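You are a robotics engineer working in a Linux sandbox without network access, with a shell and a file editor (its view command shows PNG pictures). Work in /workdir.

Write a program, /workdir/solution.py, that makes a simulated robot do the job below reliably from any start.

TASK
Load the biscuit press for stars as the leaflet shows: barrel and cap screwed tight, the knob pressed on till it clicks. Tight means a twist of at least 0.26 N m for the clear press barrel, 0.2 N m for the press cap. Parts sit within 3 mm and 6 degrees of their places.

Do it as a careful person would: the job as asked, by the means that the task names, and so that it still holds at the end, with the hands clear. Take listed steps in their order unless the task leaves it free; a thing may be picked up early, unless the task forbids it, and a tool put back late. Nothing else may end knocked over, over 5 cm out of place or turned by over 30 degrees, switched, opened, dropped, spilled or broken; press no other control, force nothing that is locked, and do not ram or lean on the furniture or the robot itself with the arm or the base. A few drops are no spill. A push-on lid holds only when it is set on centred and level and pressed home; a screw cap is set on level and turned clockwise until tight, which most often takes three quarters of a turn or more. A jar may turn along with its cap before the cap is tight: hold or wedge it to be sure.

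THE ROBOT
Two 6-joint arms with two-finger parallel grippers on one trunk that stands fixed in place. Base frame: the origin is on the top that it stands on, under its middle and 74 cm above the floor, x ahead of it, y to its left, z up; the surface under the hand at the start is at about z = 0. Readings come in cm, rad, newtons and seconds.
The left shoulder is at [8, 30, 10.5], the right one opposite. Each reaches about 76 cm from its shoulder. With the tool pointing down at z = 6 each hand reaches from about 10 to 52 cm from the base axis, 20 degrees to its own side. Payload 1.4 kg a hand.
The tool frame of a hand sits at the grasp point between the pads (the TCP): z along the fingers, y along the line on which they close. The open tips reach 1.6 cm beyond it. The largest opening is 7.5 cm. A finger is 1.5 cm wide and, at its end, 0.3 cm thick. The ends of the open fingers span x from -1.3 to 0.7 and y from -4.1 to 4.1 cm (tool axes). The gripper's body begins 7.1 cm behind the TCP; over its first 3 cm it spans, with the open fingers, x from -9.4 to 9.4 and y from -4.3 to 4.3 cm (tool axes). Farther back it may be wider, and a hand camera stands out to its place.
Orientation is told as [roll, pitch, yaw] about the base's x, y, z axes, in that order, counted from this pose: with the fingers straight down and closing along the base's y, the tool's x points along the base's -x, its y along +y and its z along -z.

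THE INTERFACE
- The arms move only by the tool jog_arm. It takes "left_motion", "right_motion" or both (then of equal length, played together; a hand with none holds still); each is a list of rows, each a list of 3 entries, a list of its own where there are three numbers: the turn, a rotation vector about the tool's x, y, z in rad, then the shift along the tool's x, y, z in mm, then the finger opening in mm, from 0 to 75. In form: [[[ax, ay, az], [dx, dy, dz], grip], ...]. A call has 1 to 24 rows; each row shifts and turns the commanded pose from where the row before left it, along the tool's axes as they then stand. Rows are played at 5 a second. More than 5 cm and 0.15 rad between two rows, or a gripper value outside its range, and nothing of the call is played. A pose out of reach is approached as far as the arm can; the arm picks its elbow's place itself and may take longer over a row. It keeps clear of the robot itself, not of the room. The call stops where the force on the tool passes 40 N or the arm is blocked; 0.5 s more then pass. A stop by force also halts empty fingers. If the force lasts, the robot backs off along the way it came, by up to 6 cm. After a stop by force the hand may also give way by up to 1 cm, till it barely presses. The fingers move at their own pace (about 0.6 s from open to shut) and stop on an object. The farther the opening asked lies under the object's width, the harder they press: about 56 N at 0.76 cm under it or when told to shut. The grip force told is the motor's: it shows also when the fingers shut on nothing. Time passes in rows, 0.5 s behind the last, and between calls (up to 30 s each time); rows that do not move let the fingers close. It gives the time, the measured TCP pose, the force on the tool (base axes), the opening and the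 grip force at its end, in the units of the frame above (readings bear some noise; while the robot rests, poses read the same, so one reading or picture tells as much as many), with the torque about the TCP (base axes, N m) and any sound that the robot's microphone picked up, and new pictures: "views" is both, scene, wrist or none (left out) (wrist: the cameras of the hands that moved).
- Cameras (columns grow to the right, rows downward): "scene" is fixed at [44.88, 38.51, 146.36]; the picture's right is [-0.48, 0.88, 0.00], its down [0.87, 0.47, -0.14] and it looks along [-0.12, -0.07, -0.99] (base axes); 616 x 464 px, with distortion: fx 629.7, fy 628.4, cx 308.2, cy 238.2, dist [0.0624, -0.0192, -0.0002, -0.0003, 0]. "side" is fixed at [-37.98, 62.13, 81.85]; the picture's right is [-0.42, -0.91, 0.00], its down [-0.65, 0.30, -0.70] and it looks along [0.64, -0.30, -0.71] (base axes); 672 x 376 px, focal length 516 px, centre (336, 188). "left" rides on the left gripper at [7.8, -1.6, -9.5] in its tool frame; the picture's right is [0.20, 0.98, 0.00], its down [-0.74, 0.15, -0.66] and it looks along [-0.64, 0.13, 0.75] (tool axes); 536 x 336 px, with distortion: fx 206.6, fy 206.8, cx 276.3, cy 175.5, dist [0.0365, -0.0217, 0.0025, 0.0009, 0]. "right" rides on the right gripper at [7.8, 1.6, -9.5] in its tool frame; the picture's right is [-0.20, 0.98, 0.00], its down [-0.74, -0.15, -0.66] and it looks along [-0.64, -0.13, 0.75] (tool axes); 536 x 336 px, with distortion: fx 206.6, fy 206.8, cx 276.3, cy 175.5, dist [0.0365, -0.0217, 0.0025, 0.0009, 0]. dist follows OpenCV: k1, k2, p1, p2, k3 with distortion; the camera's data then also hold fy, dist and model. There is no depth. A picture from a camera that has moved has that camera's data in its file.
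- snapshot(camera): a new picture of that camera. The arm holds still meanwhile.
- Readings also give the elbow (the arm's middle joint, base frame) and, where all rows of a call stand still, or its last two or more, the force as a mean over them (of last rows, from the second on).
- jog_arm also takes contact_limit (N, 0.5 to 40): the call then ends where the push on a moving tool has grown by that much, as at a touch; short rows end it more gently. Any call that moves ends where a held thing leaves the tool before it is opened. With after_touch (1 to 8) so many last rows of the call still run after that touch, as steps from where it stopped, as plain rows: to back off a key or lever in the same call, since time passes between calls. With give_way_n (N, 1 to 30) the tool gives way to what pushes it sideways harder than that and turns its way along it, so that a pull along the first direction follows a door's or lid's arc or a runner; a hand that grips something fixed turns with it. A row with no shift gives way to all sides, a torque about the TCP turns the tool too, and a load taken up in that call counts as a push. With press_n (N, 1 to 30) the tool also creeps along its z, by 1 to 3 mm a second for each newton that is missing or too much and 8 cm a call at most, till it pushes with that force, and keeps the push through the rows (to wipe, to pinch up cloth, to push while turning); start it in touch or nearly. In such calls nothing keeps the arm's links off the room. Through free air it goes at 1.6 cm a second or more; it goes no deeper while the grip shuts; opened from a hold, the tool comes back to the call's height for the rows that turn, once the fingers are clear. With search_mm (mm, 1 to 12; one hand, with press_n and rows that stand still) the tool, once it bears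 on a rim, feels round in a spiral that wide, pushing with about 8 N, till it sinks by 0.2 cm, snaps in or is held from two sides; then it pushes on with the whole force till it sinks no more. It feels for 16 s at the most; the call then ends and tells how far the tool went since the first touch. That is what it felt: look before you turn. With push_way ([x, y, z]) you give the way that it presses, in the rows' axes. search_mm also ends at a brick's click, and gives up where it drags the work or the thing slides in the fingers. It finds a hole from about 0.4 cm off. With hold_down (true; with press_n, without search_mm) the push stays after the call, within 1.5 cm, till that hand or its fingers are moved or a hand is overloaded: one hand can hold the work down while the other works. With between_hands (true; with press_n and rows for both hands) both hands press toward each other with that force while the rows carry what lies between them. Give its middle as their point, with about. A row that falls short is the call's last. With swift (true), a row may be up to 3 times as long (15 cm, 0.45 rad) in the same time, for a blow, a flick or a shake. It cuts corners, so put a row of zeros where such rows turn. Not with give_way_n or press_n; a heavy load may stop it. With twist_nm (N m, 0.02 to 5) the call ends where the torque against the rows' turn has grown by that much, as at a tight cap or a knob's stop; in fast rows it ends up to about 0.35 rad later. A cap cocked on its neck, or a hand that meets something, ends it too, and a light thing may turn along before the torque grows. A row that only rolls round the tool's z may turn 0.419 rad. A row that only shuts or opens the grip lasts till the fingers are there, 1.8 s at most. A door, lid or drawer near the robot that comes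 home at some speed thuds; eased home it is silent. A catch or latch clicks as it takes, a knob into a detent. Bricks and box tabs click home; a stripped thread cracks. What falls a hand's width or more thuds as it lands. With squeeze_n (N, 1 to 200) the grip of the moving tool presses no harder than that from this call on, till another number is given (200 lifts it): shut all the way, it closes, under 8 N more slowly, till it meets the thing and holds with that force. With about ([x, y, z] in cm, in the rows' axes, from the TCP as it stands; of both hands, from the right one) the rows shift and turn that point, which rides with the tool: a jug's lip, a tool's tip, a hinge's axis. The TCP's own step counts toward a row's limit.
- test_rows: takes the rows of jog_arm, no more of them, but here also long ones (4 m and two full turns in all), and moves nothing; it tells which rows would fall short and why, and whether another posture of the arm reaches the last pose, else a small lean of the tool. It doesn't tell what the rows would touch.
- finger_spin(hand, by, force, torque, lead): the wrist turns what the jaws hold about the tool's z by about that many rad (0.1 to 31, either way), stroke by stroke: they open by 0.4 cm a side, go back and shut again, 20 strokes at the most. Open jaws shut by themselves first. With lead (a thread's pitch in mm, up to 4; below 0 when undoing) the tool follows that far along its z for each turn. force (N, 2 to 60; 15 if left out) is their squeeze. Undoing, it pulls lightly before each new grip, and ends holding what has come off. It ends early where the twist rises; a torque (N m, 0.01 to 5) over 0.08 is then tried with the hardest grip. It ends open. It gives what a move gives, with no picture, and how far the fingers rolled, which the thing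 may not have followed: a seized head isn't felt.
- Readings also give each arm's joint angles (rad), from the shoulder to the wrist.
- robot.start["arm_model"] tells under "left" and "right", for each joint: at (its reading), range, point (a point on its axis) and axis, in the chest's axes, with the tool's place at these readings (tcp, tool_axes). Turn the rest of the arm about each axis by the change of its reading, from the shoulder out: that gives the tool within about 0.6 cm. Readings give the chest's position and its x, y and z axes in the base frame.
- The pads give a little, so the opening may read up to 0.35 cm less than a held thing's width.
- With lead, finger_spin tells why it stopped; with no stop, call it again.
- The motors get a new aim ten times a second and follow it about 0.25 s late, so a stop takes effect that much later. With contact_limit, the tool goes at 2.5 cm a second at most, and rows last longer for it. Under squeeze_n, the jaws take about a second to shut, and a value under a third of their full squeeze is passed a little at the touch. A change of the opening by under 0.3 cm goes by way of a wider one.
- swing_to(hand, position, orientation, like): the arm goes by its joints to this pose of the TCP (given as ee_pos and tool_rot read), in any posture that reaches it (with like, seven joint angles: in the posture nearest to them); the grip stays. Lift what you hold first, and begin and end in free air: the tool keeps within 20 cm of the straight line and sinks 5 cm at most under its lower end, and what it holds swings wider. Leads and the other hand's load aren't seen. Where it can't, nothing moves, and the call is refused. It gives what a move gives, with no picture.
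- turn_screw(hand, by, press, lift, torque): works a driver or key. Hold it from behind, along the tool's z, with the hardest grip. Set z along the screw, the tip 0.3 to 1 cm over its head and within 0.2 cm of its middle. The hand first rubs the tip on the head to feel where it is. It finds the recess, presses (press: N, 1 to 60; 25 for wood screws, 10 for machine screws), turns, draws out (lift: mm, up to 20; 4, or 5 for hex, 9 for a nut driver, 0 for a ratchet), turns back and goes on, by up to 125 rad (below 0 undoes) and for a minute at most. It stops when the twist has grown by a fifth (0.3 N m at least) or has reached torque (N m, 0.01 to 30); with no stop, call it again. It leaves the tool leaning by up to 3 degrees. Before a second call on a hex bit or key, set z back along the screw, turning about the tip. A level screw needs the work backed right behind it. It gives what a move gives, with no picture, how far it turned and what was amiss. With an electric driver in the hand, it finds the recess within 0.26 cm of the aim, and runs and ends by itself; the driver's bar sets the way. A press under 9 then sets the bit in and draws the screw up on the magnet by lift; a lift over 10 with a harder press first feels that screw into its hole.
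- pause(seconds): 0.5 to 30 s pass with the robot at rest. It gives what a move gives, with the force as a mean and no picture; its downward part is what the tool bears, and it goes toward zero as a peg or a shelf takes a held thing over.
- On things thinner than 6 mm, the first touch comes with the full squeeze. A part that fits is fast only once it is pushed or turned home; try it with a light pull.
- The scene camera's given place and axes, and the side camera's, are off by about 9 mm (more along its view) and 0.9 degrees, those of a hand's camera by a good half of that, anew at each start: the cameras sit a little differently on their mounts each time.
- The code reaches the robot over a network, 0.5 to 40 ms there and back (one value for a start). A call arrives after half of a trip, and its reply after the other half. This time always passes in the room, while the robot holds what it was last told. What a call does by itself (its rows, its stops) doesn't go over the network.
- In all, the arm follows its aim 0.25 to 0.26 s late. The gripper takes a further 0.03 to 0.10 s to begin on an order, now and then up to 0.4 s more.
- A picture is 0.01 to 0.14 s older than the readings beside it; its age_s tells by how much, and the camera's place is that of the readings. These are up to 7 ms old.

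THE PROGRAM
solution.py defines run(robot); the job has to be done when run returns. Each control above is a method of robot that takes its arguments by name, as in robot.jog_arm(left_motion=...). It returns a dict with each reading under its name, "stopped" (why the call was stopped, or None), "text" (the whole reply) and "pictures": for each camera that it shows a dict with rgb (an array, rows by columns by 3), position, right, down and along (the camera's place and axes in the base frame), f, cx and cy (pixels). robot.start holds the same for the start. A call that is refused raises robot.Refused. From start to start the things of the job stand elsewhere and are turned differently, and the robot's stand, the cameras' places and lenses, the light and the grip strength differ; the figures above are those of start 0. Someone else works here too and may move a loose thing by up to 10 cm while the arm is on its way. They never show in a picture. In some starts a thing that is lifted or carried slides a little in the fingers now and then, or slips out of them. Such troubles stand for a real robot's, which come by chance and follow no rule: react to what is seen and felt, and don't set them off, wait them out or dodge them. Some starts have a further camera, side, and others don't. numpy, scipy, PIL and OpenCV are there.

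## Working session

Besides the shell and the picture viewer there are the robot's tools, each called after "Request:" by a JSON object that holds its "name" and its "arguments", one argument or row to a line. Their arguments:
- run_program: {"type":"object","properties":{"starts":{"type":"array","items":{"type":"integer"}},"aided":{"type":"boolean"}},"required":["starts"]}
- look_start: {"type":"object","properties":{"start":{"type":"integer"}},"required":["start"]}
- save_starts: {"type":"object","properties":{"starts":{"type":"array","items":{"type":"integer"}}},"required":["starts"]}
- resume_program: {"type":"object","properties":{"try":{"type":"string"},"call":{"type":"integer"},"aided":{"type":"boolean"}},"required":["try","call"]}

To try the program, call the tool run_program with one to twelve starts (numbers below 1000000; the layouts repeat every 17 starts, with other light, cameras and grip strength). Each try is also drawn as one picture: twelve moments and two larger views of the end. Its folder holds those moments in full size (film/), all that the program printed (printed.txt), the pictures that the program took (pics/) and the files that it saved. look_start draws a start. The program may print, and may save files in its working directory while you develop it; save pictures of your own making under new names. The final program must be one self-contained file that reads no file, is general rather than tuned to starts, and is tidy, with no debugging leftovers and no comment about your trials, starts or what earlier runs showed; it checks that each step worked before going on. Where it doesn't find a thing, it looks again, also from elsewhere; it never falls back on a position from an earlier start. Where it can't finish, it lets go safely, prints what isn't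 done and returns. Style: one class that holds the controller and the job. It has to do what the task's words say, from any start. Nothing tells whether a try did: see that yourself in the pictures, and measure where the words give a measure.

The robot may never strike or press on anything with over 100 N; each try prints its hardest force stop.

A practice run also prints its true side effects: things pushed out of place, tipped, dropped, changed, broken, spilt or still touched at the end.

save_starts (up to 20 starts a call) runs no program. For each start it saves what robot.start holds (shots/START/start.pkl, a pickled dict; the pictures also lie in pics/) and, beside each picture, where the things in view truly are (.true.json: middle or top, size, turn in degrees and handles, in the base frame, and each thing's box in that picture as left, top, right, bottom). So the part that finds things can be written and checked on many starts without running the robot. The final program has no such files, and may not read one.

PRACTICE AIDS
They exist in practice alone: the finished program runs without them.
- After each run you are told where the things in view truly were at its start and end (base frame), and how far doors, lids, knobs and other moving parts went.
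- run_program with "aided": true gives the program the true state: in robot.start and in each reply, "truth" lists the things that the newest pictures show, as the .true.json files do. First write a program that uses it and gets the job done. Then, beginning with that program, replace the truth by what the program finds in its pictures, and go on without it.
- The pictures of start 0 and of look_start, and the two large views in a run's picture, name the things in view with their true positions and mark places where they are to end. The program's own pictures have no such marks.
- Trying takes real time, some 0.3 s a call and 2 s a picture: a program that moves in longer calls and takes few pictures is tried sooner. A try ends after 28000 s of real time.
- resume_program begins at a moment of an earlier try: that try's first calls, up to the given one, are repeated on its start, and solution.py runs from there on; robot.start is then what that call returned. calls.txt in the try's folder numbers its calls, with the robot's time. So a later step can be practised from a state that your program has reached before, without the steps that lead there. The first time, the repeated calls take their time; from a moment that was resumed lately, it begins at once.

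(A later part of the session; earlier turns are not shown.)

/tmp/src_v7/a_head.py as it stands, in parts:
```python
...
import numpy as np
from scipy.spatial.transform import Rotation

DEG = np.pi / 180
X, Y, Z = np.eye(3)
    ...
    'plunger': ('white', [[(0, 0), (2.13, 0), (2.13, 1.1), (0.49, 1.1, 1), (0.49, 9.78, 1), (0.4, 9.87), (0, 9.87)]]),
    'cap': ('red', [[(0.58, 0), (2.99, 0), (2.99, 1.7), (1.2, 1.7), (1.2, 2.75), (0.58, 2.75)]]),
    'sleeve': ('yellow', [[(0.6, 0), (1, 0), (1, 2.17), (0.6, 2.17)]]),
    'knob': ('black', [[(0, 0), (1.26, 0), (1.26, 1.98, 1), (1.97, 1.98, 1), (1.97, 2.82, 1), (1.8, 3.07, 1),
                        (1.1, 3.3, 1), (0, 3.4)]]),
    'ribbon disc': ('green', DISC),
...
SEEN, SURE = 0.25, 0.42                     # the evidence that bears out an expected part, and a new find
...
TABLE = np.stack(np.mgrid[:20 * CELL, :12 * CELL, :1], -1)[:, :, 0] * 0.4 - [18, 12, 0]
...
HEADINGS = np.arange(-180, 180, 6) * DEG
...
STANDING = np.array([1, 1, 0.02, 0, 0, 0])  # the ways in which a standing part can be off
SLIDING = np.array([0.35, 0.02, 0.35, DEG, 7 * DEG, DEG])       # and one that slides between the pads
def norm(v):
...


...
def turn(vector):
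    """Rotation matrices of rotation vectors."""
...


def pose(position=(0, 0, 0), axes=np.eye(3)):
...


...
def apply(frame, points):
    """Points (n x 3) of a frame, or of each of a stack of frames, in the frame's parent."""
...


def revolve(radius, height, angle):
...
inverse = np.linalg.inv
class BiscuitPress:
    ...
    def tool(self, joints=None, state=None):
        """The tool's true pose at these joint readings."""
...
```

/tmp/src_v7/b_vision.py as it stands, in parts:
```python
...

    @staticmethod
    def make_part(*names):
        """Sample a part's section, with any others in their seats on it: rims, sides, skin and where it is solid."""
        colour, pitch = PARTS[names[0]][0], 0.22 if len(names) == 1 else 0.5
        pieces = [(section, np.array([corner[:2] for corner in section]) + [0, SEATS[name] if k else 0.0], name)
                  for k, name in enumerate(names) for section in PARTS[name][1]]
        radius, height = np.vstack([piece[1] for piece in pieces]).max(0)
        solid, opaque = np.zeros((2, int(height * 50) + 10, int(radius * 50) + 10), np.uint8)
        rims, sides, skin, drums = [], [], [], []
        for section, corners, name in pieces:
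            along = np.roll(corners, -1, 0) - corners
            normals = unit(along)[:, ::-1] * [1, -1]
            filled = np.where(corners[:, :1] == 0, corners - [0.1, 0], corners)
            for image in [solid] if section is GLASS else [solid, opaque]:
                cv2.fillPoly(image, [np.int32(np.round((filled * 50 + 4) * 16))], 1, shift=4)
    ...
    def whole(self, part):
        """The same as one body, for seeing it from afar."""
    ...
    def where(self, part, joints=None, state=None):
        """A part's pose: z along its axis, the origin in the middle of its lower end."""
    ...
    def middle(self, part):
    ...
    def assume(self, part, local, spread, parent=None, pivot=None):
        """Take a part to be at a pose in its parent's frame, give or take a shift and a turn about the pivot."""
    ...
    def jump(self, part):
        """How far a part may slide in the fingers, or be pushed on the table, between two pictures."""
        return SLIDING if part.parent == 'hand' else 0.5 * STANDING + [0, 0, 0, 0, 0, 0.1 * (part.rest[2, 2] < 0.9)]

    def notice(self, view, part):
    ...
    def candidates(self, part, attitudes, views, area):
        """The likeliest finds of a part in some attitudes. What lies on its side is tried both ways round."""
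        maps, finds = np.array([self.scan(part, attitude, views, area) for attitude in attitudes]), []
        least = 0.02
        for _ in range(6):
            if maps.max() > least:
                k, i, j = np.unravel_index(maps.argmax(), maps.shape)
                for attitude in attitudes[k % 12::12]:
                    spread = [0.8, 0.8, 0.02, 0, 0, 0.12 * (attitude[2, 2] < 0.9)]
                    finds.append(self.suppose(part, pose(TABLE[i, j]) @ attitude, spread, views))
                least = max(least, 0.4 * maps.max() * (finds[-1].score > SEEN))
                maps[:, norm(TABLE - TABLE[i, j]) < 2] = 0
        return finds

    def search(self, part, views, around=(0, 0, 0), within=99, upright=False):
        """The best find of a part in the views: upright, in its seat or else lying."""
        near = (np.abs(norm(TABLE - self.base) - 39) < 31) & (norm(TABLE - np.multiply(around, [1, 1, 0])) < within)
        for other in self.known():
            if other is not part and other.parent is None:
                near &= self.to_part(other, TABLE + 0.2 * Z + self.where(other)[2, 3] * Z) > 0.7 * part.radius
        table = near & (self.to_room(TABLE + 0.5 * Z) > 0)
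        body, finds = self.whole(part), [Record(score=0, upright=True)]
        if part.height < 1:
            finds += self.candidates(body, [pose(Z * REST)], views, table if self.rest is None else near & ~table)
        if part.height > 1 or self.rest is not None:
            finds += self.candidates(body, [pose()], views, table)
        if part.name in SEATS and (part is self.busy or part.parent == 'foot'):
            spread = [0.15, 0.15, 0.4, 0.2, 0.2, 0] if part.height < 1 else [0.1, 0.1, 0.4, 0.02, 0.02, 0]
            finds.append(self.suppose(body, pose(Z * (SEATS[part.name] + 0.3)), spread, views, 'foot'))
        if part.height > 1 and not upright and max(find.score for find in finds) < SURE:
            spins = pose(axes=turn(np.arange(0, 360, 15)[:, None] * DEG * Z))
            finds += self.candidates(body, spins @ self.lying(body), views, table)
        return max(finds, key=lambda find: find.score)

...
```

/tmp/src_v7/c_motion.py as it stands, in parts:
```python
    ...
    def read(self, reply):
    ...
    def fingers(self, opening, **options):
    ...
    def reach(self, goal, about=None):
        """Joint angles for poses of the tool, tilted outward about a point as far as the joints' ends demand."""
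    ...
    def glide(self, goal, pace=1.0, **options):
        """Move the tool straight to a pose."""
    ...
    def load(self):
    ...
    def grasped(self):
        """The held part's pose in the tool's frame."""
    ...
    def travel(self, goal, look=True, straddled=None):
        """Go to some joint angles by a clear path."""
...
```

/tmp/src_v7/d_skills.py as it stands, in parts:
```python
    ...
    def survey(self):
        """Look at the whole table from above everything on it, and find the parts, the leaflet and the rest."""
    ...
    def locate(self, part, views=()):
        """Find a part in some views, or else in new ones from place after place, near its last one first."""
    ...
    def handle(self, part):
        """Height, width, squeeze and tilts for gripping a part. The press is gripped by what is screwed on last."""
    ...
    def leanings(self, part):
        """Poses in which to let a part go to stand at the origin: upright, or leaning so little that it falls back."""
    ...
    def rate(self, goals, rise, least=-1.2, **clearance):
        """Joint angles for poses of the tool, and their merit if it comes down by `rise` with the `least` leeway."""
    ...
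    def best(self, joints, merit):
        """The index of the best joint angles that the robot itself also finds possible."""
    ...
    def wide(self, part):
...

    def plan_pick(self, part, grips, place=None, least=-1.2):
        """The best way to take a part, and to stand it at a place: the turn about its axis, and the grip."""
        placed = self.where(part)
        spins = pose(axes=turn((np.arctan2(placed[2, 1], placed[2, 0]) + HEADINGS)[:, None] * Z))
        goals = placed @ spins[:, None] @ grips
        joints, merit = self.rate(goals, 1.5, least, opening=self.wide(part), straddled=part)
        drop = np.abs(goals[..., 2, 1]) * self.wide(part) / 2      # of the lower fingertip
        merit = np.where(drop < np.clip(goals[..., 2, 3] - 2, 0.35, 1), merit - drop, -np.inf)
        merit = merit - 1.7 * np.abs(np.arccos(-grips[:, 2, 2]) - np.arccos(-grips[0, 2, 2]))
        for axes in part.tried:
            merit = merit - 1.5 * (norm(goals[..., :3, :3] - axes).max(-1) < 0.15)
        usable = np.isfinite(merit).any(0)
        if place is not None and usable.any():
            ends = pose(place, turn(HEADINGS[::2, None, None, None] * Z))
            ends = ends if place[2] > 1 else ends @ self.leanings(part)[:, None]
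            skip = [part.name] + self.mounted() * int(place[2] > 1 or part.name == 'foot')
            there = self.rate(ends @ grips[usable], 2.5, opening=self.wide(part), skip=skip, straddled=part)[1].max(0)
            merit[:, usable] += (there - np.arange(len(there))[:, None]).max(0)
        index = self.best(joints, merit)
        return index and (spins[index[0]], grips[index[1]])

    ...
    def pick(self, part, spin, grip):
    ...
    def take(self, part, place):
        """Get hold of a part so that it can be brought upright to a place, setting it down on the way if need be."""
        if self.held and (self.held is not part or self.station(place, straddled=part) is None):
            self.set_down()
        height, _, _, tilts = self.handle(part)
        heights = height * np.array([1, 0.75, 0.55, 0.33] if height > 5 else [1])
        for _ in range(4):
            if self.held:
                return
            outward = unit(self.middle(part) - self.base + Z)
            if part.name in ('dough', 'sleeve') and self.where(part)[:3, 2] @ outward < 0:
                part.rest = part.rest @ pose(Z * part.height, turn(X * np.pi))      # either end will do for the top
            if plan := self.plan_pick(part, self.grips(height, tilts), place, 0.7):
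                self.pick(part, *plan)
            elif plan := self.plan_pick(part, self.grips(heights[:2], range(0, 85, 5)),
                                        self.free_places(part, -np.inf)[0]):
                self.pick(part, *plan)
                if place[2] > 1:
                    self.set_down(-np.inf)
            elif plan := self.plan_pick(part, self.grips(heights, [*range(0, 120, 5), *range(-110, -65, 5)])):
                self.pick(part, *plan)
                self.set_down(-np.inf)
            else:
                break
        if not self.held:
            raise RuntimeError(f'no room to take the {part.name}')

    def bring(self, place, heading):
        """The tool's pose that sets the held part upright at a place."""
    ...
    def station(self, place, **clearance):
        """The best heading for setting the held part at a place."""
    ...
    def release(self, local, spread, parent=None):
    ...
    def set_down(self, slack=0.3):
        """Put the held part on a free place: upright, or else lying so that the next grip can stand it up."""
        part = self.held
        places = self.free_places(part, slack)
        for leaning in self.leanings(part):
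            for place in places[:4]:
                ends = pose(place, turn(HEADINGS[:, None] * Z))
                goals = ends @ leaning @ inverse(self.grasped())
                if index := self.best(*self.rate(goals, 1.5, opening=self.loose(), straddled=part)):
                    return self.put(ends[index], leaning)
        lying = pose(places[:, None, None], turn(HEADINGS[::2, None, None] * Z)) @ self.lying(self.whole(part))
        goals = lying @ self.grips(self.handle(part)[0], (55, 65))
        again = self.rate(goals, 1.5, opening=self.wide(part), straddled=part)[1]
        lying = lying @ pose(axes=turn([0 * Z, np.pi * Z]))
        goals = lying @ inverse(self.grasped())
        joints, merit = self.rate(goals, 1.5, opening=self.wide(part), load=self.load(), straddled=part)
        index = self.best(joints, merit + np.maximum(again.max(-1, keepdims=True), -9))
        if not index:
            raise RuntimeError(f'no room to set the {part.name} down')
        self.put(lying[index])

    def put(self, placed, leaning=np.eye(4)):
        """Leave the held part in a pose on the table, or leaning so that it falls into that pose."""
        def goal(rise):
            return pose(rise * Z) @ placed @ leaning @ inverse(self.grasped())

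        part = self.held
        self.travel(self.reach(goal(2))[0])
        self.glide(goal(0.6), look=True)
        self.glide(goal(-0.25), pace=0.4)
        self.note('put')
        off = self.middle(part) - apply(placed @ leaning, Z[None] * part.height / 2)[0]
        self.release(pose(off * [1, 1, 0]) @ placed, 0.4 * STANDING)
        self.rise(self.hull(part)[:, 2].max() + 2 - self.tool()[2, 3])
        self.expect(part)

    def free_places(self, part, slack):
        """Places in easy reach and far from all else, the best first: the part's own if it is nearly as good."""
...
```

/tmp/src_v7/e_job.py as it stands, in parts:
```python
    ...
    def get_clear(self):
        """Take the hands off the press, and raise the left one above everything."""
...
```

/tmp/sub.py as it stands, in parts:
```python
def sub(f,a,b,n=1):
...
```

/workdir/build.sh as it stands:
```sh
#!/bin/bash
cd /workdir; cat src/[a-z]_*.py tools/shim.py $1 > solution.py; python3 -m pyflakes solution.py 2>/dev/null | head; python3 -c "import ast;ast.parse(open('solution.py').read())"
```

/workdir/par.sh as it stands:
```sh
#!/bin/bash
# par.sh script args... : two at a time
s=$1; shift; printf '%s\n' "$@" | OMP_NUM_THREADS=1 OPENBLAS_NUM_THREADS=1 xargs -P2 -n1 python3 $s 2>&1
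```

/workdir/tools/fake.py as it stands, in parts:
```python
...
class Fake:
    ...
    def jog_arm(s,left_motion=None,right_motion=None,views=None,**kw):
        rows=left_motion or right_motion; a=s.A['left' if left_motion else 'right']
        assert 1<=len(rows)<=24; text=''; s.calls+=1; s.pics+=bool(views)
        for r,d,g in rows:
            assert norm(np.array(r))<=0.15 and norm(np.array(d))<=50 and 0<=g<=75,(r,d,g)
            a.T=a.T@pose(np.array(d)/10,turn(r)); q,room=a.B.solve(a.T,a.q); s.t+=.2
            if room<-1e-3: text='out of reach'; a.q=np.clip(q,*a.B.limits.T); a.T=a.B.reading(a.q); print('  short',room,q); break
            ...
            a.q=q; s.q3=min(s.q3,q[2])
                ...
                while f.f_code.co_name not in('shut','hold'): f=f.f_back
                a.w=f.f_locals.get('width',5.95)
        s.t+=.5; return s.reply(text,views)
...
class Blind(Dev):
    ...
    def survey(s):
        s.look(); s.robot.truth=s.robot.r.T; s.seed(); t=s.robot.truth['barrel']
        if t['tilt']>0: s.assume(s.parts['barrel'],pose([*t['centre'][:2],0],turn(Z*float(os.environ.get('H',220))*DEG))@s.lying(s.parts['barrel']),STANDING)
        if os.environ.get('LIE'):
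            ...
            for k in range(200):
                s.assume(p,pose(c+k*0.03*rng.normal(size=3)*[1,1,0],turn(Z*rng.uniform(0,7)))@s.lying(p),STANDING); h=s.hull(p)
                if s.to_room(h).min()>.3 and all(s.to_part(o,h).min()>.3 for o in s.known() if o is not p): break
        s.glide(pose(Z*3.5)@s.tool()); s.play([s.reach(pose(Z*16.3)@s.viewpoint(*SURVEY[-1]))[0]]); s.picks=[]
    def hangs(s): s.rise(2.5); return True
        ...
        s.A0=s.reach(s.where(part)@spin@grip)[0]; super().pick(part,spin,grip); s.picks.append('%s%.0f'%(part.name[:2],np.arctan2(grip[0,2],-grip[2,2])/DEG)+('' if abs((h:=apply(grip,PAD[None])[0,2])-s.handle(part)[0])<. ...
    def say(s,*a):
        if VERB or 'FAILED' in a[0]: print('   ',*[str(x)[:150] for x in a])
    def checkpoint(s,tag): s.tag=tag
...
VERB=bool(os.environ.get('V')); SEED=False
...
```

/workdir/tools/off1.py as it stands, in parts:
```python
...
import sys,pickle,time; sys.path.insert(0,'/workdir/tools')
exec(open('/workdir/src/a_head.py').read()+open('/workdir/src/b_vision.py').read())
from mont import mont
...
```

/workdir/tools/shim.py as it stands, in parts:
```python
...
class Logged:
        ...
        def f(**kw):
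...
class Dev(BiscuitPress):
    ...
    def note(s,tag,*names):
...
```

```bash
cd /workdir && python3 - <<'E'
exec(open('/tmp/sub.py').read())
sub('a_head.py',"from scipy.spatial.transform import Rotation\n","from scipy.signal import argrelmin\nfrom scipy.spatial.transform import Rotation\n")
sub('a_head.py',"""[[(0.58, 0), (2.99, 0), (2.99, 1.7), (1.2, 1.7), (1.2, 2.75), (0.58, 2.75)]]),""",
"""[[(2.62, 0), (2.99, 0), (2.99, 1.7), (1.2, 1.7), (1.2, 2.75), (0.58, 2.75), (0.58, 1.2),
                     (2.62, 1.2)]]),""")
sub('a_head.py',"""[[(0, 0), (1.26, 0), (1.26, 1.98, 1), (1.97, 1.98, 1), (1.97, 2.82, 1), (1.8, 3.07, 1),
                        (1.1, 3.3, 1), (0, 3.4)]]),""","""[[(0.55, 0), (1.26, 0), (1.26, 1.98, 1), (1.97, 1.98, 1), (1.97, 2.82, 1), (1.8, 3.07, 1),
                        (1.1, 3.3, 1), (0, 3.4), (0, 1.6), (0.55, 1.6, 1)]]),""")
sub('b_vision.py','''        return SLIDING if part.parent == 'hand' else 0.5 * STANDING + [0, 0, 0, 0, 0, 0.1 * (part.rest[2, 2] < 0.9)]
''','''        return SLIDING if part.parent == 'hand' else 0.5 * self.freedom(part, part.rest)

    @staticmethod
    def freedom(part, placed):
        """The ways in which a part at rest can be off a pose: a fallen one turns, and the round knob also rocks."""
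        fallen, rounded = placed[2, 2] < 0.9, part.name == 'knob'
        return STANDING + fallen * np.array([0, 0, 0.1 * rounded, 0.3 * rounded, 0.3 * rounded, 0.18])
''')
sub('b_vision.py','''    @staticmethod
    def lying(part):
        """A part's pose on its side: its top towards x, its middle over the origin."""
        tilts, (r, z) = np.arange(55, 125, 0.25) * DEG, part.rims[:2, :, None]
        heights = (r * np.sin(tilts) - (z - part.height / 2) * np.cos(tilts)).max(0)
        return pose(Z * heights.min(), turn(Y * tilts[heights.argmin()])) @ pose(-Z * part.height / 2)
''','''    @staticmethod
    def propped(part, tilts):
        """Poses of a part that touches the table: its top tilted towards x, its middle over the origin."""
        r, z = part.rims[:2, :, None]
        heights = (r * np.sin(tilts) - (z - part.height / 2) * np.cos(tilts)).max(0)
        return pose(np.outer(heights, Z), turn(np.outer(tilts, Y))) @ pose(-Z * part.height / 2)

    def lying(self, part):
        """A part's pose at rest on its side, followed by poses that are tilted farther but still fall into it."""
        tilts = np.arange(55, 125, 0.25) * DEG
        heights = apply(self.propped(part, tilts), Z[None] * part.height / 2)[:, 0, 2]
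        rest = tilts[min(argrelmin(heights)[0], key=heights.item)]
        return self.propped(part, rest + np.arange(0, 31, 10) * DEG)
''')
sub('b_vision.py','''                    spread = [0.8, 0.8, 0.02, 0, 0, 0.12 * (attitude[2, 2] < 0.9)]
''','''                    spread = 0.8 * self.freedom(part, attitude)
''')
sub('b_vision.py','''        if part.height > 1 and not upright and max(find.score for find in finds) < SURE:
            spins = pose(axes=turn(np.arange(0, 360, 15)[:, None] * DEG * Z))
            finds += self.candidates(body, spins @ self.lying(body), views, table)
''','''        best, squat = max(finds, key=lambda find: find.score), body.height < 2 * body.radius
        if part.height > 1 and not upright and (squat or best.score < SURE):
            if best.score > SURE:       # a squat part looks much the same either way up
                table &= norm((TABLE - best.place)[..., :2]) < 3
            spins = pose(axes=turn(np.arange(0, 360, 15)[:, None] * DEG * Z))
            finds += self.candidates(body, spins @ self.lying(body)[0], views, table)
            finds += self.candidates(body, self.propped(body, np.pi), views, table) if squat else []
''')
sub('b_vision.py','upright, in its seat or else lying."""','upright, in its seat, or else lying or upside down."""')
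sub('d_skills.py','''    def plan_pick(self, part, grips, place=None, least=-1.2):
        """The best way to take a part, and to stand it at a place: the turn about its axis, and the grip."""
''','''    def plan_pick(self, part, grips, place=None, least=-1.2):
        """The best way to take a part and to leave it at a place: the turn about its axis, and the grip.

        It is to stand there, unless it is upside down: then it can only be turned as far as onto its side."""
''')
sub('d_skills.py','''            ends = ends if place[2] > 1 else ends @ self.leanings(part)[:, None]
''','''            if place[2] < 1:
                ends = ends @ (self.lying(part) if placed[2, 2] < -0.6 else self.leanings(part))[:, None]
''')
sub('d_skills.py','''            if plan := self.plan_pick(part, self.grips(height, tilts), place, 0.7):
                self.pick(part, *plan)
            elif plan := self.plan_pick(part, self.grips(heights[:2], range(0, 85, 5)),
                                        self.free_places(part, -np.inf)[0]):
                self.pick(part, *plan)
                if place[2] > 1:
                    self.set_down(-np.inf)
''','''            inverted = self.where(part)[2, 2] < -0.6
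            grips = self.grips(0.7 * height, range(90, 145, 5)) if inverted else self.grips(heights[:2], range(0, 85, 5))
            if plan := self.plan_pick(part, self.grips(height, tilts), place, 0.7):
                self.pick(part, *plan)
            elif plan := self.plan_pick(part, grips, self.free_places(part, -np.inf)[0]):
                self.pick(part, *plan)
                if place[2] > 1 or inverted:
                    self.set_down(-np.inf)
''')
sub('d_skills.py','''                    return self.put(ends[index], leaning)
        lying = pose(places[:, None, None], turn(HEADINGS[::2, None, None] * Z)) @ self.lying(self.whole(part))
        goals = lying @ self.grips(self.handle(part)[0], (55, 65))
        again = self.rate(goals, 1.5, opening=self.wide(part), straddled=part)[1]
        lying = lying @ pose(axes=turn([0 * Z, np.pi * Z]))
        goals = lying @ inverse(self.grasped())
        joints, merit = self.rate(goals, 1.5, opening=self.wide(part), load=self.load(), straddled=part)
        index = self.best(joints, merit + np.maximum(again.max(-1, keepdims=True), -9))
        if not index:
            raise RuntimeError(f'no room to set the {part.name} down')
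        self.put(lying[index])

    def put(self, placed, leaning=np.eye(4)):
        """Leave the held part in a pose on the table, or leaning so that it falls into that pose."""
        def goal(rise):
            return pose(rise * Z) @ placed @ leaning @ inverse(self.grasped())
''','''                    return self.put(ends[index], ends[index] @ leaning)
        ends = pose(places[:, None, None], turn(HEADINGS[::2, None, None] * Z))
        lying, halves = self.lying(self.whole(part)), pose(axes=turn([0 * Z, np.pi * Z]))
        goals = ends @ lying[0] @ self.grips(self.handle(part)[0], (55, 65))
        again = self.rate(goals, 1.5, opening=self.wide(part), straddled=part)[1]
        for leaning in lying:
            goals = ends @ leaning @ halves @ inverse(self.grasped())
            joints, merit = self.rate(goals, 1.5, opening=self.wide(part), load=self.load(), straddled=part)
            if index := self.best(joints, merit + np.maximum(again.max(-1, keepdims=True), -9)):
                return self.put((ends @ lying[0] @ halves)[index], (ends @ leaning @ halves)[index])
        raise RuntimeError(f'no room to set the {part.name} down')

    def put(self, placed, leaning):
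        """Let the held part go on the table in a leaning pose, from which it falls into its place."""
        def goal(rise):
            return pose(rise * Z) @ leaning @ inverse(self.grasped())
''')
sub('d_skills.py','''apply(placed @ leaning, Z[None] * part.height / 2)[0]
        self.release(pose(off * [1, 1, 0]) @ placed, 0.4 * STANDING)''','''apply(leaning, Z[None] * part.height / 2)[0]
        self.release(pose(off * [1, 1, 0]) @ placed, 0.4 * self.freedom(part, placed))''')
E
sed -i "s/@s.lying(s.parts\['barrel'\])/@s.lying(s.parts['barrel'])[0]/; s/@s.lying(p),STANDING/@s.lying(p)[0],STANDING/" tools/fake.py
python3 - <<'E'
s=open('/workdir/tools/fake.py').read()
s=s.replace("        s.glide(pose(Z*3.5)@s.tool()); s.play","""        if os.environ.get('INV'):
            n,t=os.environ['INV'].split(','); p=s.parts[n]; rng=np.random.default_rng(s.robot.r.n); s.assume(p,pose(s.middle(p)*[1,1,0],turn(Z*rng.uniform(0,7)))@s.propped(p,float(t)*DEG)[0],STANDING)
        s.glide(pose(Z*3.5)@s.tool()); s.play""")
s=s.replace("    def say(s,*a):\n        if VERB","    def put(s,placed,leaning): super().put(placed,leaning); s.picks.append('put%.0f'%(np.arccos(min(1,leaning[2,2]))/DEG))\n    def say(s,*a):\n        if VERB")
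open('/workdir/tools/fake.py','w').write(s)
E
for v in knob,180 knob,160 cap,180 foot,180; do echo $v; INV=$v ./par.sh tools/fake.py 0 1 2 3 | grep -v '^The\|^Trying' | cut -c1-200; done
```

```text
knob,180
    [25] FAILED the fingers did not get hold of the star disc F=[0 0 0] w=5.95 ['']
    [32] FAILED the fingers did not get hold of the star disc F=[0 0 0] w=5.95 ['']
    [39] FAILED the fingers did not get hold of the star disc F=[0 0 0] w=5.95 ['']
    [46] FAILED the fingers did not get hold of the star disc F=[0 0 0] w=5.95 ['']
    [53] FAILED the fingers did not get hold of the star disc F=[0 0 0] w=5.95 ['']
    [60] FAILED the fingers did not get hold of the star disc F=[0 0 0] w=5.95 ['']
    [67] FAILED the fingers did not get hold of the star disc F=[0 0 0] w=5.95 ['']
    [74] FAILED the fingers did not get hold of the star disc F=[0 0 0] w=5.95 ['']
Stopped because the fingers did not get hold of the star disc. Not done: star disc, ring, barrel, dough, plunger, cap, sleeve, knob.
0 67 41 10 95 5 [27.94 31.54] q3 0.81 fo10 put0 
    [24] FAILED the fingers did not get hold of the star disc F=[0 0 0] w=5.95 ['']
    [31] FAILED the fingers did not get hold of the star disc F=[0 0 0] w=5.95 ['']
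    [38] FAILED the fingers did not get hold of the star disc F=[0 0 0] w=5.95 ['']
    [45] FAILED the fingers did not get hold of the star disc F=[0 0 0] w=5.95 ['']
    [52] FAILED the fingers did not get hold of the star disc F=[0 0 0] w=5.95 ['']
    [60] FAILED the fingers did not get hold of the star disc F=[0 0 0] w=5.95 ['']
    [67] FAILED the fingers did not get hold of the star disc F=[0 0 0] w=5.95 ['']
    [74] FAILED the fingers did not get hold of the star disc F=[0 0 0] w=5.95 ['']
Stopped because the fingers did not get hold of the star disc. Not done: star disc, ring, barrel, dough, plunger, cap, sleeve, knob.
1 67 41 10 100 6 [24.    8.56] q3 0.72 fo10 put0 
    [12] FAILED the fingers did not get hold of the star disc F=[0 0 0] w=5.95 ['']
    [19] FAILED the fingers did not get hold of the star disc F=[0 0 0] w=5.95 ['']
    [27] FAILED the fingers did not get hold of the star disc F=[0 0 0] w=5.95 ['']
    [34] FAILED the fingers did not get hold of the star disc F=[0 0 0] w=5.95 ['']
    [41] FAILED the fingers did not get hold of the star disc F=[0 0 0] w=5.95 ['']
    [48] FAILED the fingers did not get hold of the star disc F=[0 0 0] w=5.95 ['']
    [55] FAILED the fingers did not get hold of the star disc F=[0 0 0] w=5.95 ['']
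    [63] FAILED the fingers did not get hold of the star disc F=[0 0 0] w=5.95 ['']
Stopped because the fingers did not get hold of the star disc. Not done: star disc, ring, barrel, dough, plunger, cap, sleeve, knob.
3 58 34 8 91 6 [30.  12.9] q3 0.68 
    [25] FAILED the fingers did not get hold of the star disc F=[0 0 0] w=5.95 ['']
    [32] FAILED the fingers did not get hold of the star disc F=[0 0 0] w=5.95 ['']
    [39] FAILED the fingers did not get hold of the star disc F=[0 0 0] w=5.95 ['']
    [46] FAILED the fingers did not get hold of the star disc F=[0 0 0] w=5.95 ['']
    [54] FAILED the fingers did not get hold of the star disc F=[0 0 0] w=5.95 ['']
    [61] FAILED the fingers did not get hold of the star disc F=[0 0 0] w=5.95 ['']
    [68] FAILED the fingers did not get hold of the star disc F=[0 0 0] w=5.95 ['']
    [75] FAILED the fingers did not get hold of the star disc F=[0 0 0] w=5.95 ['']
Stopped because the fingers did not get hold of the star disc. Not done: star disc, ring, barrel, dough, plunger, cap, sleeve, knob.
2 68 41 10 108 7 [36.94 32.17] q3 0.69 fo10 put0 
knob,160
    [25] FAILED the fingers did not get hold of the star disc F=[0 0 0] w=5.95 ['']
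    [32] FAILED the fingers did not get hold of the star disc F=[0 0 0] w=5.95 ['']
    [39] FAILED the fingers did not get hold of the star disc F=[0 0 0] w=5.95 ['']
    [46] FAILED the fingers did not get hold of the star disc F=[0 0 0] w=5.95 ['']
    [53] FAILED the fingers did not get hold of the star disc F=[0 0 0] w=5.95 ['']
    [60] FAILED the fingers did not get hold of the star disc F=[0 0 0] w=5.95 ['']
    [67] FAILED the fingers did not get hold of the star disc F=[0 0 0] w=5.95 ['']
    [74] FAILED the fingers did not get hold of the star disc F=[0 0 0] w=5.95 ['']
Stopped because the fingers did not get hold of the star disc. Not done: star disc, ring, barrel, dough, plunger, cap, sleeve, knob.
0 67 41 10 95 6 [27.94 31.54] q3 0.81 fo10 put0 
    [24] FAILED the fingers did not get hold of the star disc F=[0 0 0] w=5.95 ['']
    [31] FAILED the fingers did not get hold of the star disc F=[0 0 0] w=5.95 ['']
    [38] FAILED the fingers did not get hold of the star disc F=[0 0 0] w=5.95 ['']
    [45] FAILED the fingers did not get hold of the star disc F=[0 0 0] w=5.95 ['']
    [52] FAILED the fingers did not get hold of the star disc F=[0 0 0] w=5.95 ['']
    [60] FAILED the fingers did not get hold of the star disc F=[0 0 0] w=5.95 ['']
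    [67] FAILED the fingers did not get hold of the star disc F=[0 0 0] w=5.95 ['']
    [74] FAILED the fingers did not get hold of the star disc F=[0 0 0] w=5.95 ['']
Stopped because the fingers did not get hold of the star disc. Not done: star disc, ring, barrel, dough, plunger, cap, sleeve, knob.
1 67 41 10 100 7 [24.    8.56] q3 0.72 fo10 put0 
    [12] FAILED the fingers did not get hold of the star disc F=[0 0 0] w=5.95 ['']
    [19] FAILED the fingers did not get hold of the star disc F=[0 0 0] w=5.95 ['']
    [27] FAILED the fingers did not get hold of the star disc F=[0 0 0] w=5.95 ['']
    [34] FAILED the fingers did not get hold of the star disc F=[0 0 0] w=5.95 ['']
    [41] FAILED the fingers did not get hold of the star disc F=[0 0 0] w=5.95 ['']
    [48] FAILED the fingers did not get hold of the star disc F=[0 0 0] w=5.95 ['']
    [55] FAILED the fingers did not get hold of the star disc F=[0 0 0] w=5.95 ['']
    [63] FAILED the fingers did not get hold of the star disc F=[0 0 0] w=5.95 ['']
Stopped because the fingers did not get hold of the star disc. Not done: star disc, ring, barrel, dough, plunger, cap, sleeve, knob.
3 58 34 8 91 6 [30.  12.9] q3 0.68 
    [25] FAILED the fingers did not get hold of the star disc F=[0 0 0] w=5.95 ['']
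    [32] FAILED the fingers did not get hold of the star disc F=[0 0 0] w=5.95 ['']
    [39] FAILED the fingers did not get hold of the star disc F=[0 0 0] w=5.95 ['']
    [46] FAILED the fingers did not get hold of the star disc F=[0 0 0] w=5.95 ['']
    [54] FAILED the fingers did not get hold of the star disc F=[0 0 0] w=5.95 ['']
    [61] FAILED the fingers did not get hold of the star disc F=[0 0 0] w=5.95 ['']
    [68] FAILED the fingers did not get hold of the star disc F=[0 0 0] w=5.95 ['']
    [75] FAILED the fingers did not get hold of the star disc F=[0 0 0] w=5.95 ['']
Stopped because the fingers did not get hold of the star disc. Not done: star disc, ring, barrel, dough, plunger, cap, sleeve, knob.
2 68 41 10 108 7 [36.94 32.17] q3 0.69 fo10 put0 
cap,180
    [25] FAILED the fingers did not get hold of the star disc F=[0 0 0] w=5.95 ['']
    [32] FAILED the fingers did not get hold of the star disc F=[0 0 0] w=5.95 ['']
    [39] FAILED the fingers did not get hold of the star disc F=[0 0 0] w=5.95 ['']
    [46] FAILED the fingers did not get hold of the star disc F=[0 0 0] w=5.95 ['']
    [53] FAILED the fingers did not get hold of the star disc F=[0 0 0] w=5.95 ['']
    [60] FAILED the fingers did not get hold of the star disc F=[0 0 0] w=5.95 ['']
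    [67] FAILED the fingers did not get hold of the star disc F=[0 0 0] w=5.95 ['']
    [74] FAILED the fingers did not get hold of the star disc F=[0 0 0] w=5.95 ['']
Stopped because the fingers did not get hold of the star disc. Not done: star disc, ring, barrel, dough, plunger, cap, sleeve, knob.
0 67 41 10 95 6 [27.94 31.54] q3 0.81 fo10 put0 
    [24] FAILED the fingers did not get hold of the star disc F=[0 0 0] w=5.95 ['']
    [31] FAILED the fingers did not get hold of the star disc F=[0 0 0] w=5.95 ['']
    [38] FAILED the fingers did not get hold of the star disc F=[0 0 0] w=5.95 ['']
    [45] FAILED the fingers did not get hold of the star disc F=[0 0 0] w=5.95 ['']
    [52] FAILED the fingers did not get hold of the star disc F=[0 0 0] w=5.95 ['']
    [60] FAILED the fingers did not get hold of the star disc F=[0 0 0] w=5.95 ['']
    [67] FAILED the fingers did not get hold of the star disc F=[0 0 0] w=5.95 ['']
    [74] FAILED the fingers did not get hold of the star disc F=[0 0 0] w=5.95 ['']
Stopped because the fingers did not get hold of the star disc. Not done: star disc, ring, barrel, dough, plunger, cap, sleeve, knob.
1 67 41 10 100 8 [24.    8.56] q3 0.72 fo10 put0 
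    [25] FAILED the fingers did not get hold of the star disc F=[0 0 0] w=5.95 ['']
    [32] FAILED the fingers did not get hold of the star disc F=[0 0 0] w=5.95 ['']
    [39] FAILED the fingers did not get hold of the star disc F=[0 0 0] w=5.95 ['']
    [46] FAILED the fingers did not get hold of the star disc F=[0 0 0] w=5.95 ['']
    [54] FAILED the fingers did not get hold of the star disc F=[0 0 0] w=5.95 ['']
    [61] FAILED the fingers did not get hold of the star disc F=[0 0 0] w=5.95 ['']
    [68] FAILED the fingers did not get hold of the star disc F=[0 0 0] w=5.95 ['']
    [75] FAILED the fingers did not get hold of the star disc F=[0 0 0] w=5.95 ['']
Stopped because the fingers did not get hold of the star disc. Not done: star disc, ring, barrel, dough, plunger, cap, sleeve, knob.
2 68 41 10 108 8 [36.94 32.17] q3 0.69 fo10 put0 
    [12] FAILED the fingers did not get hold of the star disc F=[0 0 0] w=5.95 ['']
    [19] FAILED the fingers did not get hold of the star disc F=[0 0 0] w=5.95 ['']
    [27] FAILED the fingers did not get hold of the star disc F=[0 0 0] w=5.95 ['']
    [34] FAILED the fingers did not get hold of the star disc F=[0 0 0] w=5.95 ['']
    [41] FAILED the fingers did not get hold of the star disc F=[0 0 0] w=5.95 ['']
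    [48] FAILED the fingers did not get hold of the star disc F=[0 0 0] w=5.95 ['']
    [55] FAILED the fingers did not get hold of the star disc F=[0 0 0] w=5.95 ['']
    [63] FAILED the fingers did not get hold of the star disc F=[0 0 0] w=5.95 ['']
Stopped because the fingers did not get hold of the star disc. Not done: star disc, ring, barrel, dough, plunger, cap, sleeve, knob.
3 58 34 8 91 7 [30.  12.9] q3 0.68 
foot,180
    [37] FAILED the fingers did not get hold of the star disc F=[0 0 0] w=5.95 ['']
    [44] FAILED the fingers did not get hold of the star disc F=[0 0 0] w=5.95 ['']
    [51] FAILED the fingers did not get hold of the star disc F=[0 0 0] w=5.95 ['']
    [58] FAILED the fingers did not get hold of the star disc F=[0 0 0] w=5.95 ['']
    [65] FAILED the fingers did not get hold of the star disc F=[0 0 0] w=5.95 ['']
    [72] FAILED the fingers did not get hold of the star disc F=[0 0 0] w=5.95 ['']
    [79] FAILED the fingers did not get hold of the star disc F=[0 0 0] w=5.95 ['']
    [86] FAILED the fingers did not get hold of the star disc F=[0 0 0] w=5.95 ['']
Stopped because the fingers did not get hold of the star disc. Not done: star disc, ring, barrel, dough, plunger, cap, sleeve, knob.
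0 77 48 12 116 8 [27.95 31.54] q3 0.81 fo140@1.7 put104 fo65 put20 
    [36] FAILED the fingers did not get hold of the star disc F=[0 0 0] w=5.95 ['']
    [43] FAILED the fingers did not get hold of the star disc F=[0 0 0] w=5.95 ['']
    [50] FAILED the fingers did not get hold of the star disc F=[0 0 0] w=5.95 ['']
    [57] FAILED the fingers did not get hold of the star disc F=[0 0 0] w=5.95 ['']
    [64] FAILED the fingers did not get hold of the star disc F=[0 0 0] w=5.95 ['']
    [72] FAILED the fingers did not get hold of the star disc F=[0 0 0] w=5.95 ['']
    [79] FAILED the fingers did not get hold of the star disc F=[0 0 0] w=5.95 ['']
    [86] FAILED the fingers did not get hold of the star disc F=[0 0 0] w=5.95 ['']
Stopped because the fingers did not get hold of the star disc. Not done: star disc, ring, barrel, dough, plunger, cap, sleeve, knob.
1 77 48 12 117 9 [24.    8.56] q3 0.72 fo140@1.7 put104 fo70 put37 
    [37] FAILED the fingers did not get hold of the star disc F=[0 0 0] w=5.95 ['']
    [44] FAILED the fingers did not get hold of the star disc F=[0 0 0] w=5.95 ['']
    [51] FAILED the fingers did not get hold of the star disc F=[0 0 0] w=5.95 ['']
    [58] FAILED the fingers did not get hold of the star disc F=[0 0 0] w=5.95 ['']
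    [66] FAILED the fingers did not get hold of the star disc F=[0 0 0] w=5.95 ['']
    [73] FAILED the fingers did not get hold of the star disc F=[0 0 0] w=5.95 ['']
    [80] FAILED the fingers did not get hold of the star disc F=[0 0 0] w=5.95 ['']
    [87] FAILED the fingers did not get hold of the star disc F=[0 0 0] w=5.95 ['']
Stopped because the fingers did not get hold of the star disc. Not done: star disc, ring, barrel, dough, plunger, cap, sleeve, knob.
2 78 48 12 129 10 [36.94 32.17] q3 0.69 fo140@1.7 put104 fo65 put20 
    [37] FAILED the fingers did not get hold of the star disc F=[0 0 0] w=5.95 ['']
    [44] FAILED the fingers did not get hold of the star disc F=[0 0 0] w=5.95 ['']
    [52] FAILED the fingers did not get hold of the star disc F=[0 0 0] w=5.95 ['']
    [59] FAILED the fingers did not get hold of the star disc F=[0 0 0] w=5.95 ['']
    [66] FAILED the fingers did not get hold of the star disc F=[0 0 0] w=5.95 ['']
    [73] FAILED the fingers did not get hold of the star disc F=[0 0 0] w=5.95 ['']
    [80] FAILED the fingers did not get hold of the star disc F=[0 0 0] w=5.95 ['']
    [88] FAILED the fingers did not get hold of the star disc F=[0 0 0] w=5.95 ['']
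Stopped because the fingers did not get hold of the star disc. Not done: star disc, ring, barrel, dough, plunger, cap, sleeve, knob.
3 79 48 12 125 9 [26.8  11.27] q3 0.68 fo140@1.7 put104 fo65 put20 
```

```bash
cd /workdir && python3 - <<'E'
s=open('/workdir/tools/fake.py').read()
s=s.replace("a.w=f.f_locals.get('width',5.95)","a.w=f.f_locals['self'].handle(f.f_locals['part'])[1] if 'part' in f.f_locals else 5.95")
open('/workdir/tools/fake.py','w').write(s)
E
for v in knob,180 knob,160 cap,180; do echo $v; INV=$v ./par.sh tools/fake.py 0 1 2 3 | grep 'q3\|Stopped\|Error' | sed 's/.*q3/q3/' | cut -c1-200; done
```

```text
knob,180
q3 0.53 fo10 put0 st0 ri0 ba16 put0 do55 put0 do22 pl22 ca21 put0 sl24 kn140@1.8 put100 kn45 put0 kn26 
q3 0.85 fo10 put0 st0 ri0 ba90@3.3 put90 ba65 put0 ba16 put0 do26 pl22 ca24 put0 sl24 kn140@1.8 put100 kn55 put11 kn26 
q3 0.58 fo10 put0 st0 ri0 ba16 put0 do55 put0 do22 pl22 ca24 put0 sl24 kn140@1.8 put100 kn50 put11 kn26 
q3 0.53 st0 ri0 ba16 put0 do30 pl22 ca0(1.1) put0 ca24 put0 sl0 put0 sl24 kn140@1.8 put100 kn50 put11 kn26 
knob,160
Stopped because no room to take the knob. Not done: knob.
q3 0.53 fo10 put0 st0 ri0 ba16 put0 do55 put0 do22 pl22 ca21 put0 sl24 
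Stopped because no room to take the knob. Not done: knob.
q3 0.85 fo10 put0 st0 ri0 ba90@3.3 put90 ba65 put0 ba16 put0 do26 pl22 ca24 put0 sl24 
Stopped because no room to take the knob. Not done: knob.
q3 0.58 fo10 put0 st0 ri0 ba16 put0 do55 put0 do22 pl22 ca24 put0 sl24 
q3 0.53 st0 ri0 ba16 put0 do30 pl22 ca0(1.1) put0 ca24 put0 sl0 put0 sl24 kn125@1.8 put90 kn50 put11 kn26 
cap,180
q3 0.53 fo10 put0 st0 ri0 ba16 put0 do55 put0 do22 pl22 ca140@1.0 put100 ca70 put36 ca24 put0 sl24 kn0 put0 kn26 
q3 0.85 fo10 put0 st0 ri0 ba90@3.3 put90 ba65 put0 ba16 put0 do26 pl22 ca140@1.0 put100 ca70 put36 ca27 put0 sl24 kn30 
q3 0.58 fo10 put0 st0 ri0 ba16 put0 do55 put0 do22 pl22 ca140@1.0 put100 ca70 put36 ca24 put0 sl24 kn26 
q3 0.53 st0 ri0 ba16 put0 do30 pl22 ca140@1.0(1.3) put100 ca65 put36 ca24 put0 sl0 put0 sl24 kn26 
```

```bash
cd /workdir && cat > exp11.py <<'E'
SEED=False
class Rough(Dev):
    def put(s,placed,leaning):
        try: super().put(placed,leaning)
        finally: s.note('TEST after put %.0f'%(np.arccos(min(1,leaning[2,2]))/DEG),s.busy.name)
    def trial(s,name,high,count):
        p=s.busy=s.parts[name]; s.watch=[name]; drops=0
        for k in range(8):
            try:
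                if p.lost or k and not s.held: s.get_clear(); s.locate(p); s.note('TEST located',name)
                spot=s.base+revolve(27,high,-32*DEG)
                s.take(p,spot); s.note('TEST holding',name)
                if drops==count: s.set_down(); return
                s.travel(s.reach(s.bring(spot,s.station(spot)))[0]); s.note('TEST aloft',name)
                drops+=1; s.held=None; s.fingers(7.5); s.fingers(7.5); s.fingers(7.5)
                s.assume(p,pose(s.middle(p)*[1,1,0]),0.1*STANDING); p.lost=True
            except RuntimeError as e:
                s.note(f'FAILED {e}')
                if 'no room' in str(e): return
def run(robot):
    r=Logged(robot); d=Rough(r)
    try: d.survey(); d.trial('knob',14,3)
    except Exception: d.say(traceback.format_exc()); print(traceback.format_exc()[-300:])
    finally: pickle.dump(r.log,open('log.pkl','wb'))
E
./build.sh exp11.py
```

```text
(no output)
```

Request:
{"name": "run_program", "arguments": {
  "starts": [0,2,3,5],
  "aided": true
}}

```text
start 0: the program ran to its end; ended at 101 s after 42 calls; force stops 0; side effects: none; picture: runs/044_start0/film.png
truly, at the start (base frame, cm): press foot middle [26.4, 36.1, 1.6], turned 14.0 degrees; star disc middle [47.5, 19.7, 2.0], turned 177.0 degrees; sealing ring middle [48.4, 34.5, 2.0], turned 177.0 degrees; roll of chilled dough middle [34.8, 15.5, 4.5], turned -32.0 degrees; plunger middle [27.8, 16.4, 5.0], turned 177.0 degrees; brass stop sleeve middle [10.4, 14.2, 1.1], turned -22.0 degrees; clear press barrel middle [-5.9, 12.7, 2.5], turned 130.0 degrees; press cap middle [37.8, 39.5, 1.4], turned 106.0 degrees; palm knob middle [20.7, 12.6, 1.7], turned 85.0 degrees; clover disc middle [47.9, 27.1, 2.0],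 turned 177.0 degrees; disc rest middle [47.7, 23.4, 0.9], turned 87.0 degrees; ribbon disc middle [47.1, 12.3, 2.0], turned 177.0 degrees; dough dish middle [58.0, 15.5, 0.5], turned -180.0 degrees; leaflet middle [27.4, -7.1, 13.3], turned 177.0 degrees
truly, at the end (base frame, cm): press foot middle [26.4, 36.1, 1.6], turned 14.0 degrees; star disc middle [47.5, 19.7, 2.0], turned 177.0 degrees; sealing ring middle [48.4, 34.5, 2.0], turned 177.0 degrees; roll of chilled dough middle [34.8, 15.5, 4.5], turned -32.0 degrees; plunger middle [27.8, 16.4, 5.0], turned 177.0 degrees; brass stop sleeve middle [10.4, 14.2, 1.1], turned -22.0 degrees; clear press barrel middle [-5.9, 12.7, 2.5], turned 130.0 degrees; press cap middle [37.8, 39.5, 1.4], turned 106.0 degrees; palm knob middle [34.1, 6.6, 1.7], turned -46.0 degrees; leaflet middle [27.4, -7.2, 13.3], turned 177.0 degrees; ribbon disc middle [47.1, 12.3, 2.0], turned 177.0 degrees; disc rest middle [47.7, 23.4, 0.9], turned 87.0 degrees; clover disc middle [47.9, 27.1, 2.0], turned 177.0 degrees; dough dish middle [58.0, 15.5, 0.5], turned -180.0 degrees

start 2: the program ran to its end; ended at 120 s after 47 calls; force stops 0; side effects: none; picture: runs/044_start2/film.png
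truly, at the start (base frame, cm): press foot middle [34.9, 27.2, 1.6], turned 87.0 degrees; star disc middle [50.5, 20.2, 2.0], turned 177.0 degrees; sealing ring middle [51.2, 35.0, 2.0], turned 177.0 degrees; roll of chilled dough middle [67.6, 6.9, 4.5], turned 87.0 degrees; plunger middle [16.2, 17.6, 5.0], turned 37.0 degrees; brass stop sleeve middle [26.8, 31.3, 1.1], turned 95.0 degrees; clear press barrel middle [31.7, 16.3, 5.5], turned -22.0 degrees; press cap middle [20.6, 38.2, 1.4], turned 57.0 degrees; palm knob middle [26.0, 8.0, 1.7], turned -10.0 degrees; clover disc middle [50.8, 27.6, 2.0], turned 177.0 degrees; disc rest middle [50.7, 23.9, 0.9], turned 87.0 degrees; leaflet middle [33.2, -10.0, 13.3], turned -170.0 degrees; ribbon disc middle [50.2, 12.8, 2.0], turned 177.0 degrees; dough dish middle [63.0, 15.5, 0.5], turned -180.0 degrees
truly, at the end (base frame, cm): press foot middle [34.9, 27.2, 1.6], turned 87.0 degrees; star disc middle [50.5, 20.2, 2.0], turned 177.0 degrees; sealing ring middle [51.2, 35.0, 2.0], turned 177.0 degrees; roll of chilled dough middle [67.6, 6.9, 4.5], turned 87.0 degrees; plunger middle [16.1, 17.7, 5.0], turned 35.0 degrees; brass stop sleeve middle [26.8, 31.3, 1.1], turned 95.0 degrees; clear press barrel middle [31.7, 16.3, 5.5], turned -22.0 degrees; press cap middle [20.6, 38.2, 1.4], turned 57.0 degrees; palm knob middle [7.3, 0.6, 1.8], turned 90.0 degrees; leaflet middle [33.2, -10.0, 13.3], turned -170.0 degrees; ribbon disc middle [50.2, 12.8, 2.0], turned 177.0 degrees; copper kettle middle [-23.0, 6.5, 4.5], turned -165.0 degrees

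start 3: the program ran to its end; ended at 243 s after 129 calls; force stops 0; side effects: none; picture: runs/044_start3/film.png
truly, at the start (base frame, cm): press foot middle [30.0, 12.9, 1.6], turned -160.0 degrees; star disc middle [50.6, 18.0, 2.0], turned 175.0 degrees; sealing ring middle [51.9, 32.7, 2.0], turned 175.0 degrees; roll of chilled dough middle [60.0, 32.7, 4.5], turned 75.0 degrees; plunger middle [18.0, 36.5, 5.0], turned 176.0 degrees; brass stop sleeve middle [15.1, 22.8, 1.1], turned -166.0 degrees; clear press barrel middle [35.5, 30.4, 5.5], turned -6.0 degrees; press cap middle [7.6, 16.1, 1.4], turned 8.0 degrees; palm knob middle [21.6, 28.2, 1.7], turned -177.0 degrees; clover disc middle [51.2, 25.4, 2.0], turned 175.0 degrees; disc rest middle [50.9, 21.7, 0.9], turned 85.0 degrees; leaflet middle [44.6, -9.7, 13.3], turned -170.0 degrees; ribbon disc middle [49.9, 10.6, 2.0], turned 175.0 degrees; dough dish middle [63.0, 15.5, 0.5], turned -180.0 degrees
truly, at the end (base frame, cm): press foot middle [30.1, 12.9, 1.6], turned -160.0 degrees; star disc middle [50.6, 18.0, 2.0], turned 175.0 degrees; sealing ring middle [51.9, 32.7, 2.0], turned 175.0 degrees; roll of chilled dough middle [60.0, 32.7, 4.5], turned 75.0 degrees; plunger middle [18.0, 36.5, 5.0], turned 176.0 degrees; brass stop sleeve middle [15.1, 22.8, 1.1], turned -167.0 degrees; clear press barrel middle [35.5, 30.4, 5.5], turned -6.0 degrees; press cap middle [7.3, 15.9, 1.4], turned 8.0 degrees; palm knob middle [11.4, 20.1, 1.8], turned 9.0 degrees; leaflet middle [44.6, -9.7, 13.3], turned -170.0 degrees; ribbon disc middle [49.9, 10.6, 2.0], turned 175.0 degrees; disc rest middle [50.9, 21.7, 0.9], turned 85.0 degrees; clover disc middle [51.2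, 25.4, 2.0], turned 175.0 degrees; copper kettle middle [-23.0, 6.5, 4.5], turned -165.0 degrees

start 5: the program ran to its end; ended at 307 s after 181 calls; force stops 0; side effects: none; picture: runs/044_start5/film.png
truly, at the start (base frame, cm): press foot middle [29.1, 37.6, 1.6], turned -19.0 degrees; star disc middle [46.4, 20.7, 2.0], turned 179.0 degrees; sealing ring middle [46.5, 35.5, 2.0], turned 179.0 degrees; roll of chilled dough middle [36.1, 19.5, 4.5], turned -67.0 degrees; plunger middle [18.9, 38.1, 5.0], turned 103.0 degrees; brass stop sleeve middle [18.8, 2.3, 1.1], turned 173.0 degrees; clear press barrel middle [33.2, 27.1, 5.5], turned 100.0 degrees; press cap middle [6.1, 12.2, 1.4], turned 85.0 degrees; palm knob middle [26.3, 27.6, 1.7], turned -11.0 degrees; clover disc middle [46.4, 28.1, 2.0], turned 179.0 degrees; disc rest middle [46.4, 24.4, 0.9], turned 89.0 degrees; ribbon disc middle [46.3, 13.3, 2.0], turned 179.0 degrees; leaflet middle [45.1, -7.1, 13.3], turned -175.0 degrees; dough dish middle [63.0, 15.5, 0.5], turned -180.0 degrees
truly, at the end (base frame, cm): press foot middle [29.1, 37.6, 1.6], turned -19.0 degrees; star disc middle [46.4, 20.7, 2.0], turned 179.0 degrees; sealing ring middle [46.5, 35.5, 2.0], turned 179.0 degrees; roll of chilled dough middle [36.1, 19.5, 4.5], turned -67.0 degrees; plunger middle [18.9, 38.1, 5.0], turned 103.0 degrees; brass stop sleeve middle [18.8, 2.3, 1.1], turned 173.0 degrees; clear press barrel middle [33.2, 27.1, 5.5], turned 100.0 degrees; press cap middle [6.1, 12.2, 1.4], turned 85.0 degrees; palm knob middle [24.3, 13.7, 1.7], turned -153.0 degrees; leaflet middle [45.3, -8.3, 13.3], turned -173.0 degrees; disc rest middle [46.4, 24.4, 0.9], turned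 89.0 degrees; clover disc middle [46.4, 28.1, 2.0], turned 179.0 degrees; dough dish middle [63.0, 15.5, 0.5], turned -180.0 degrees
```

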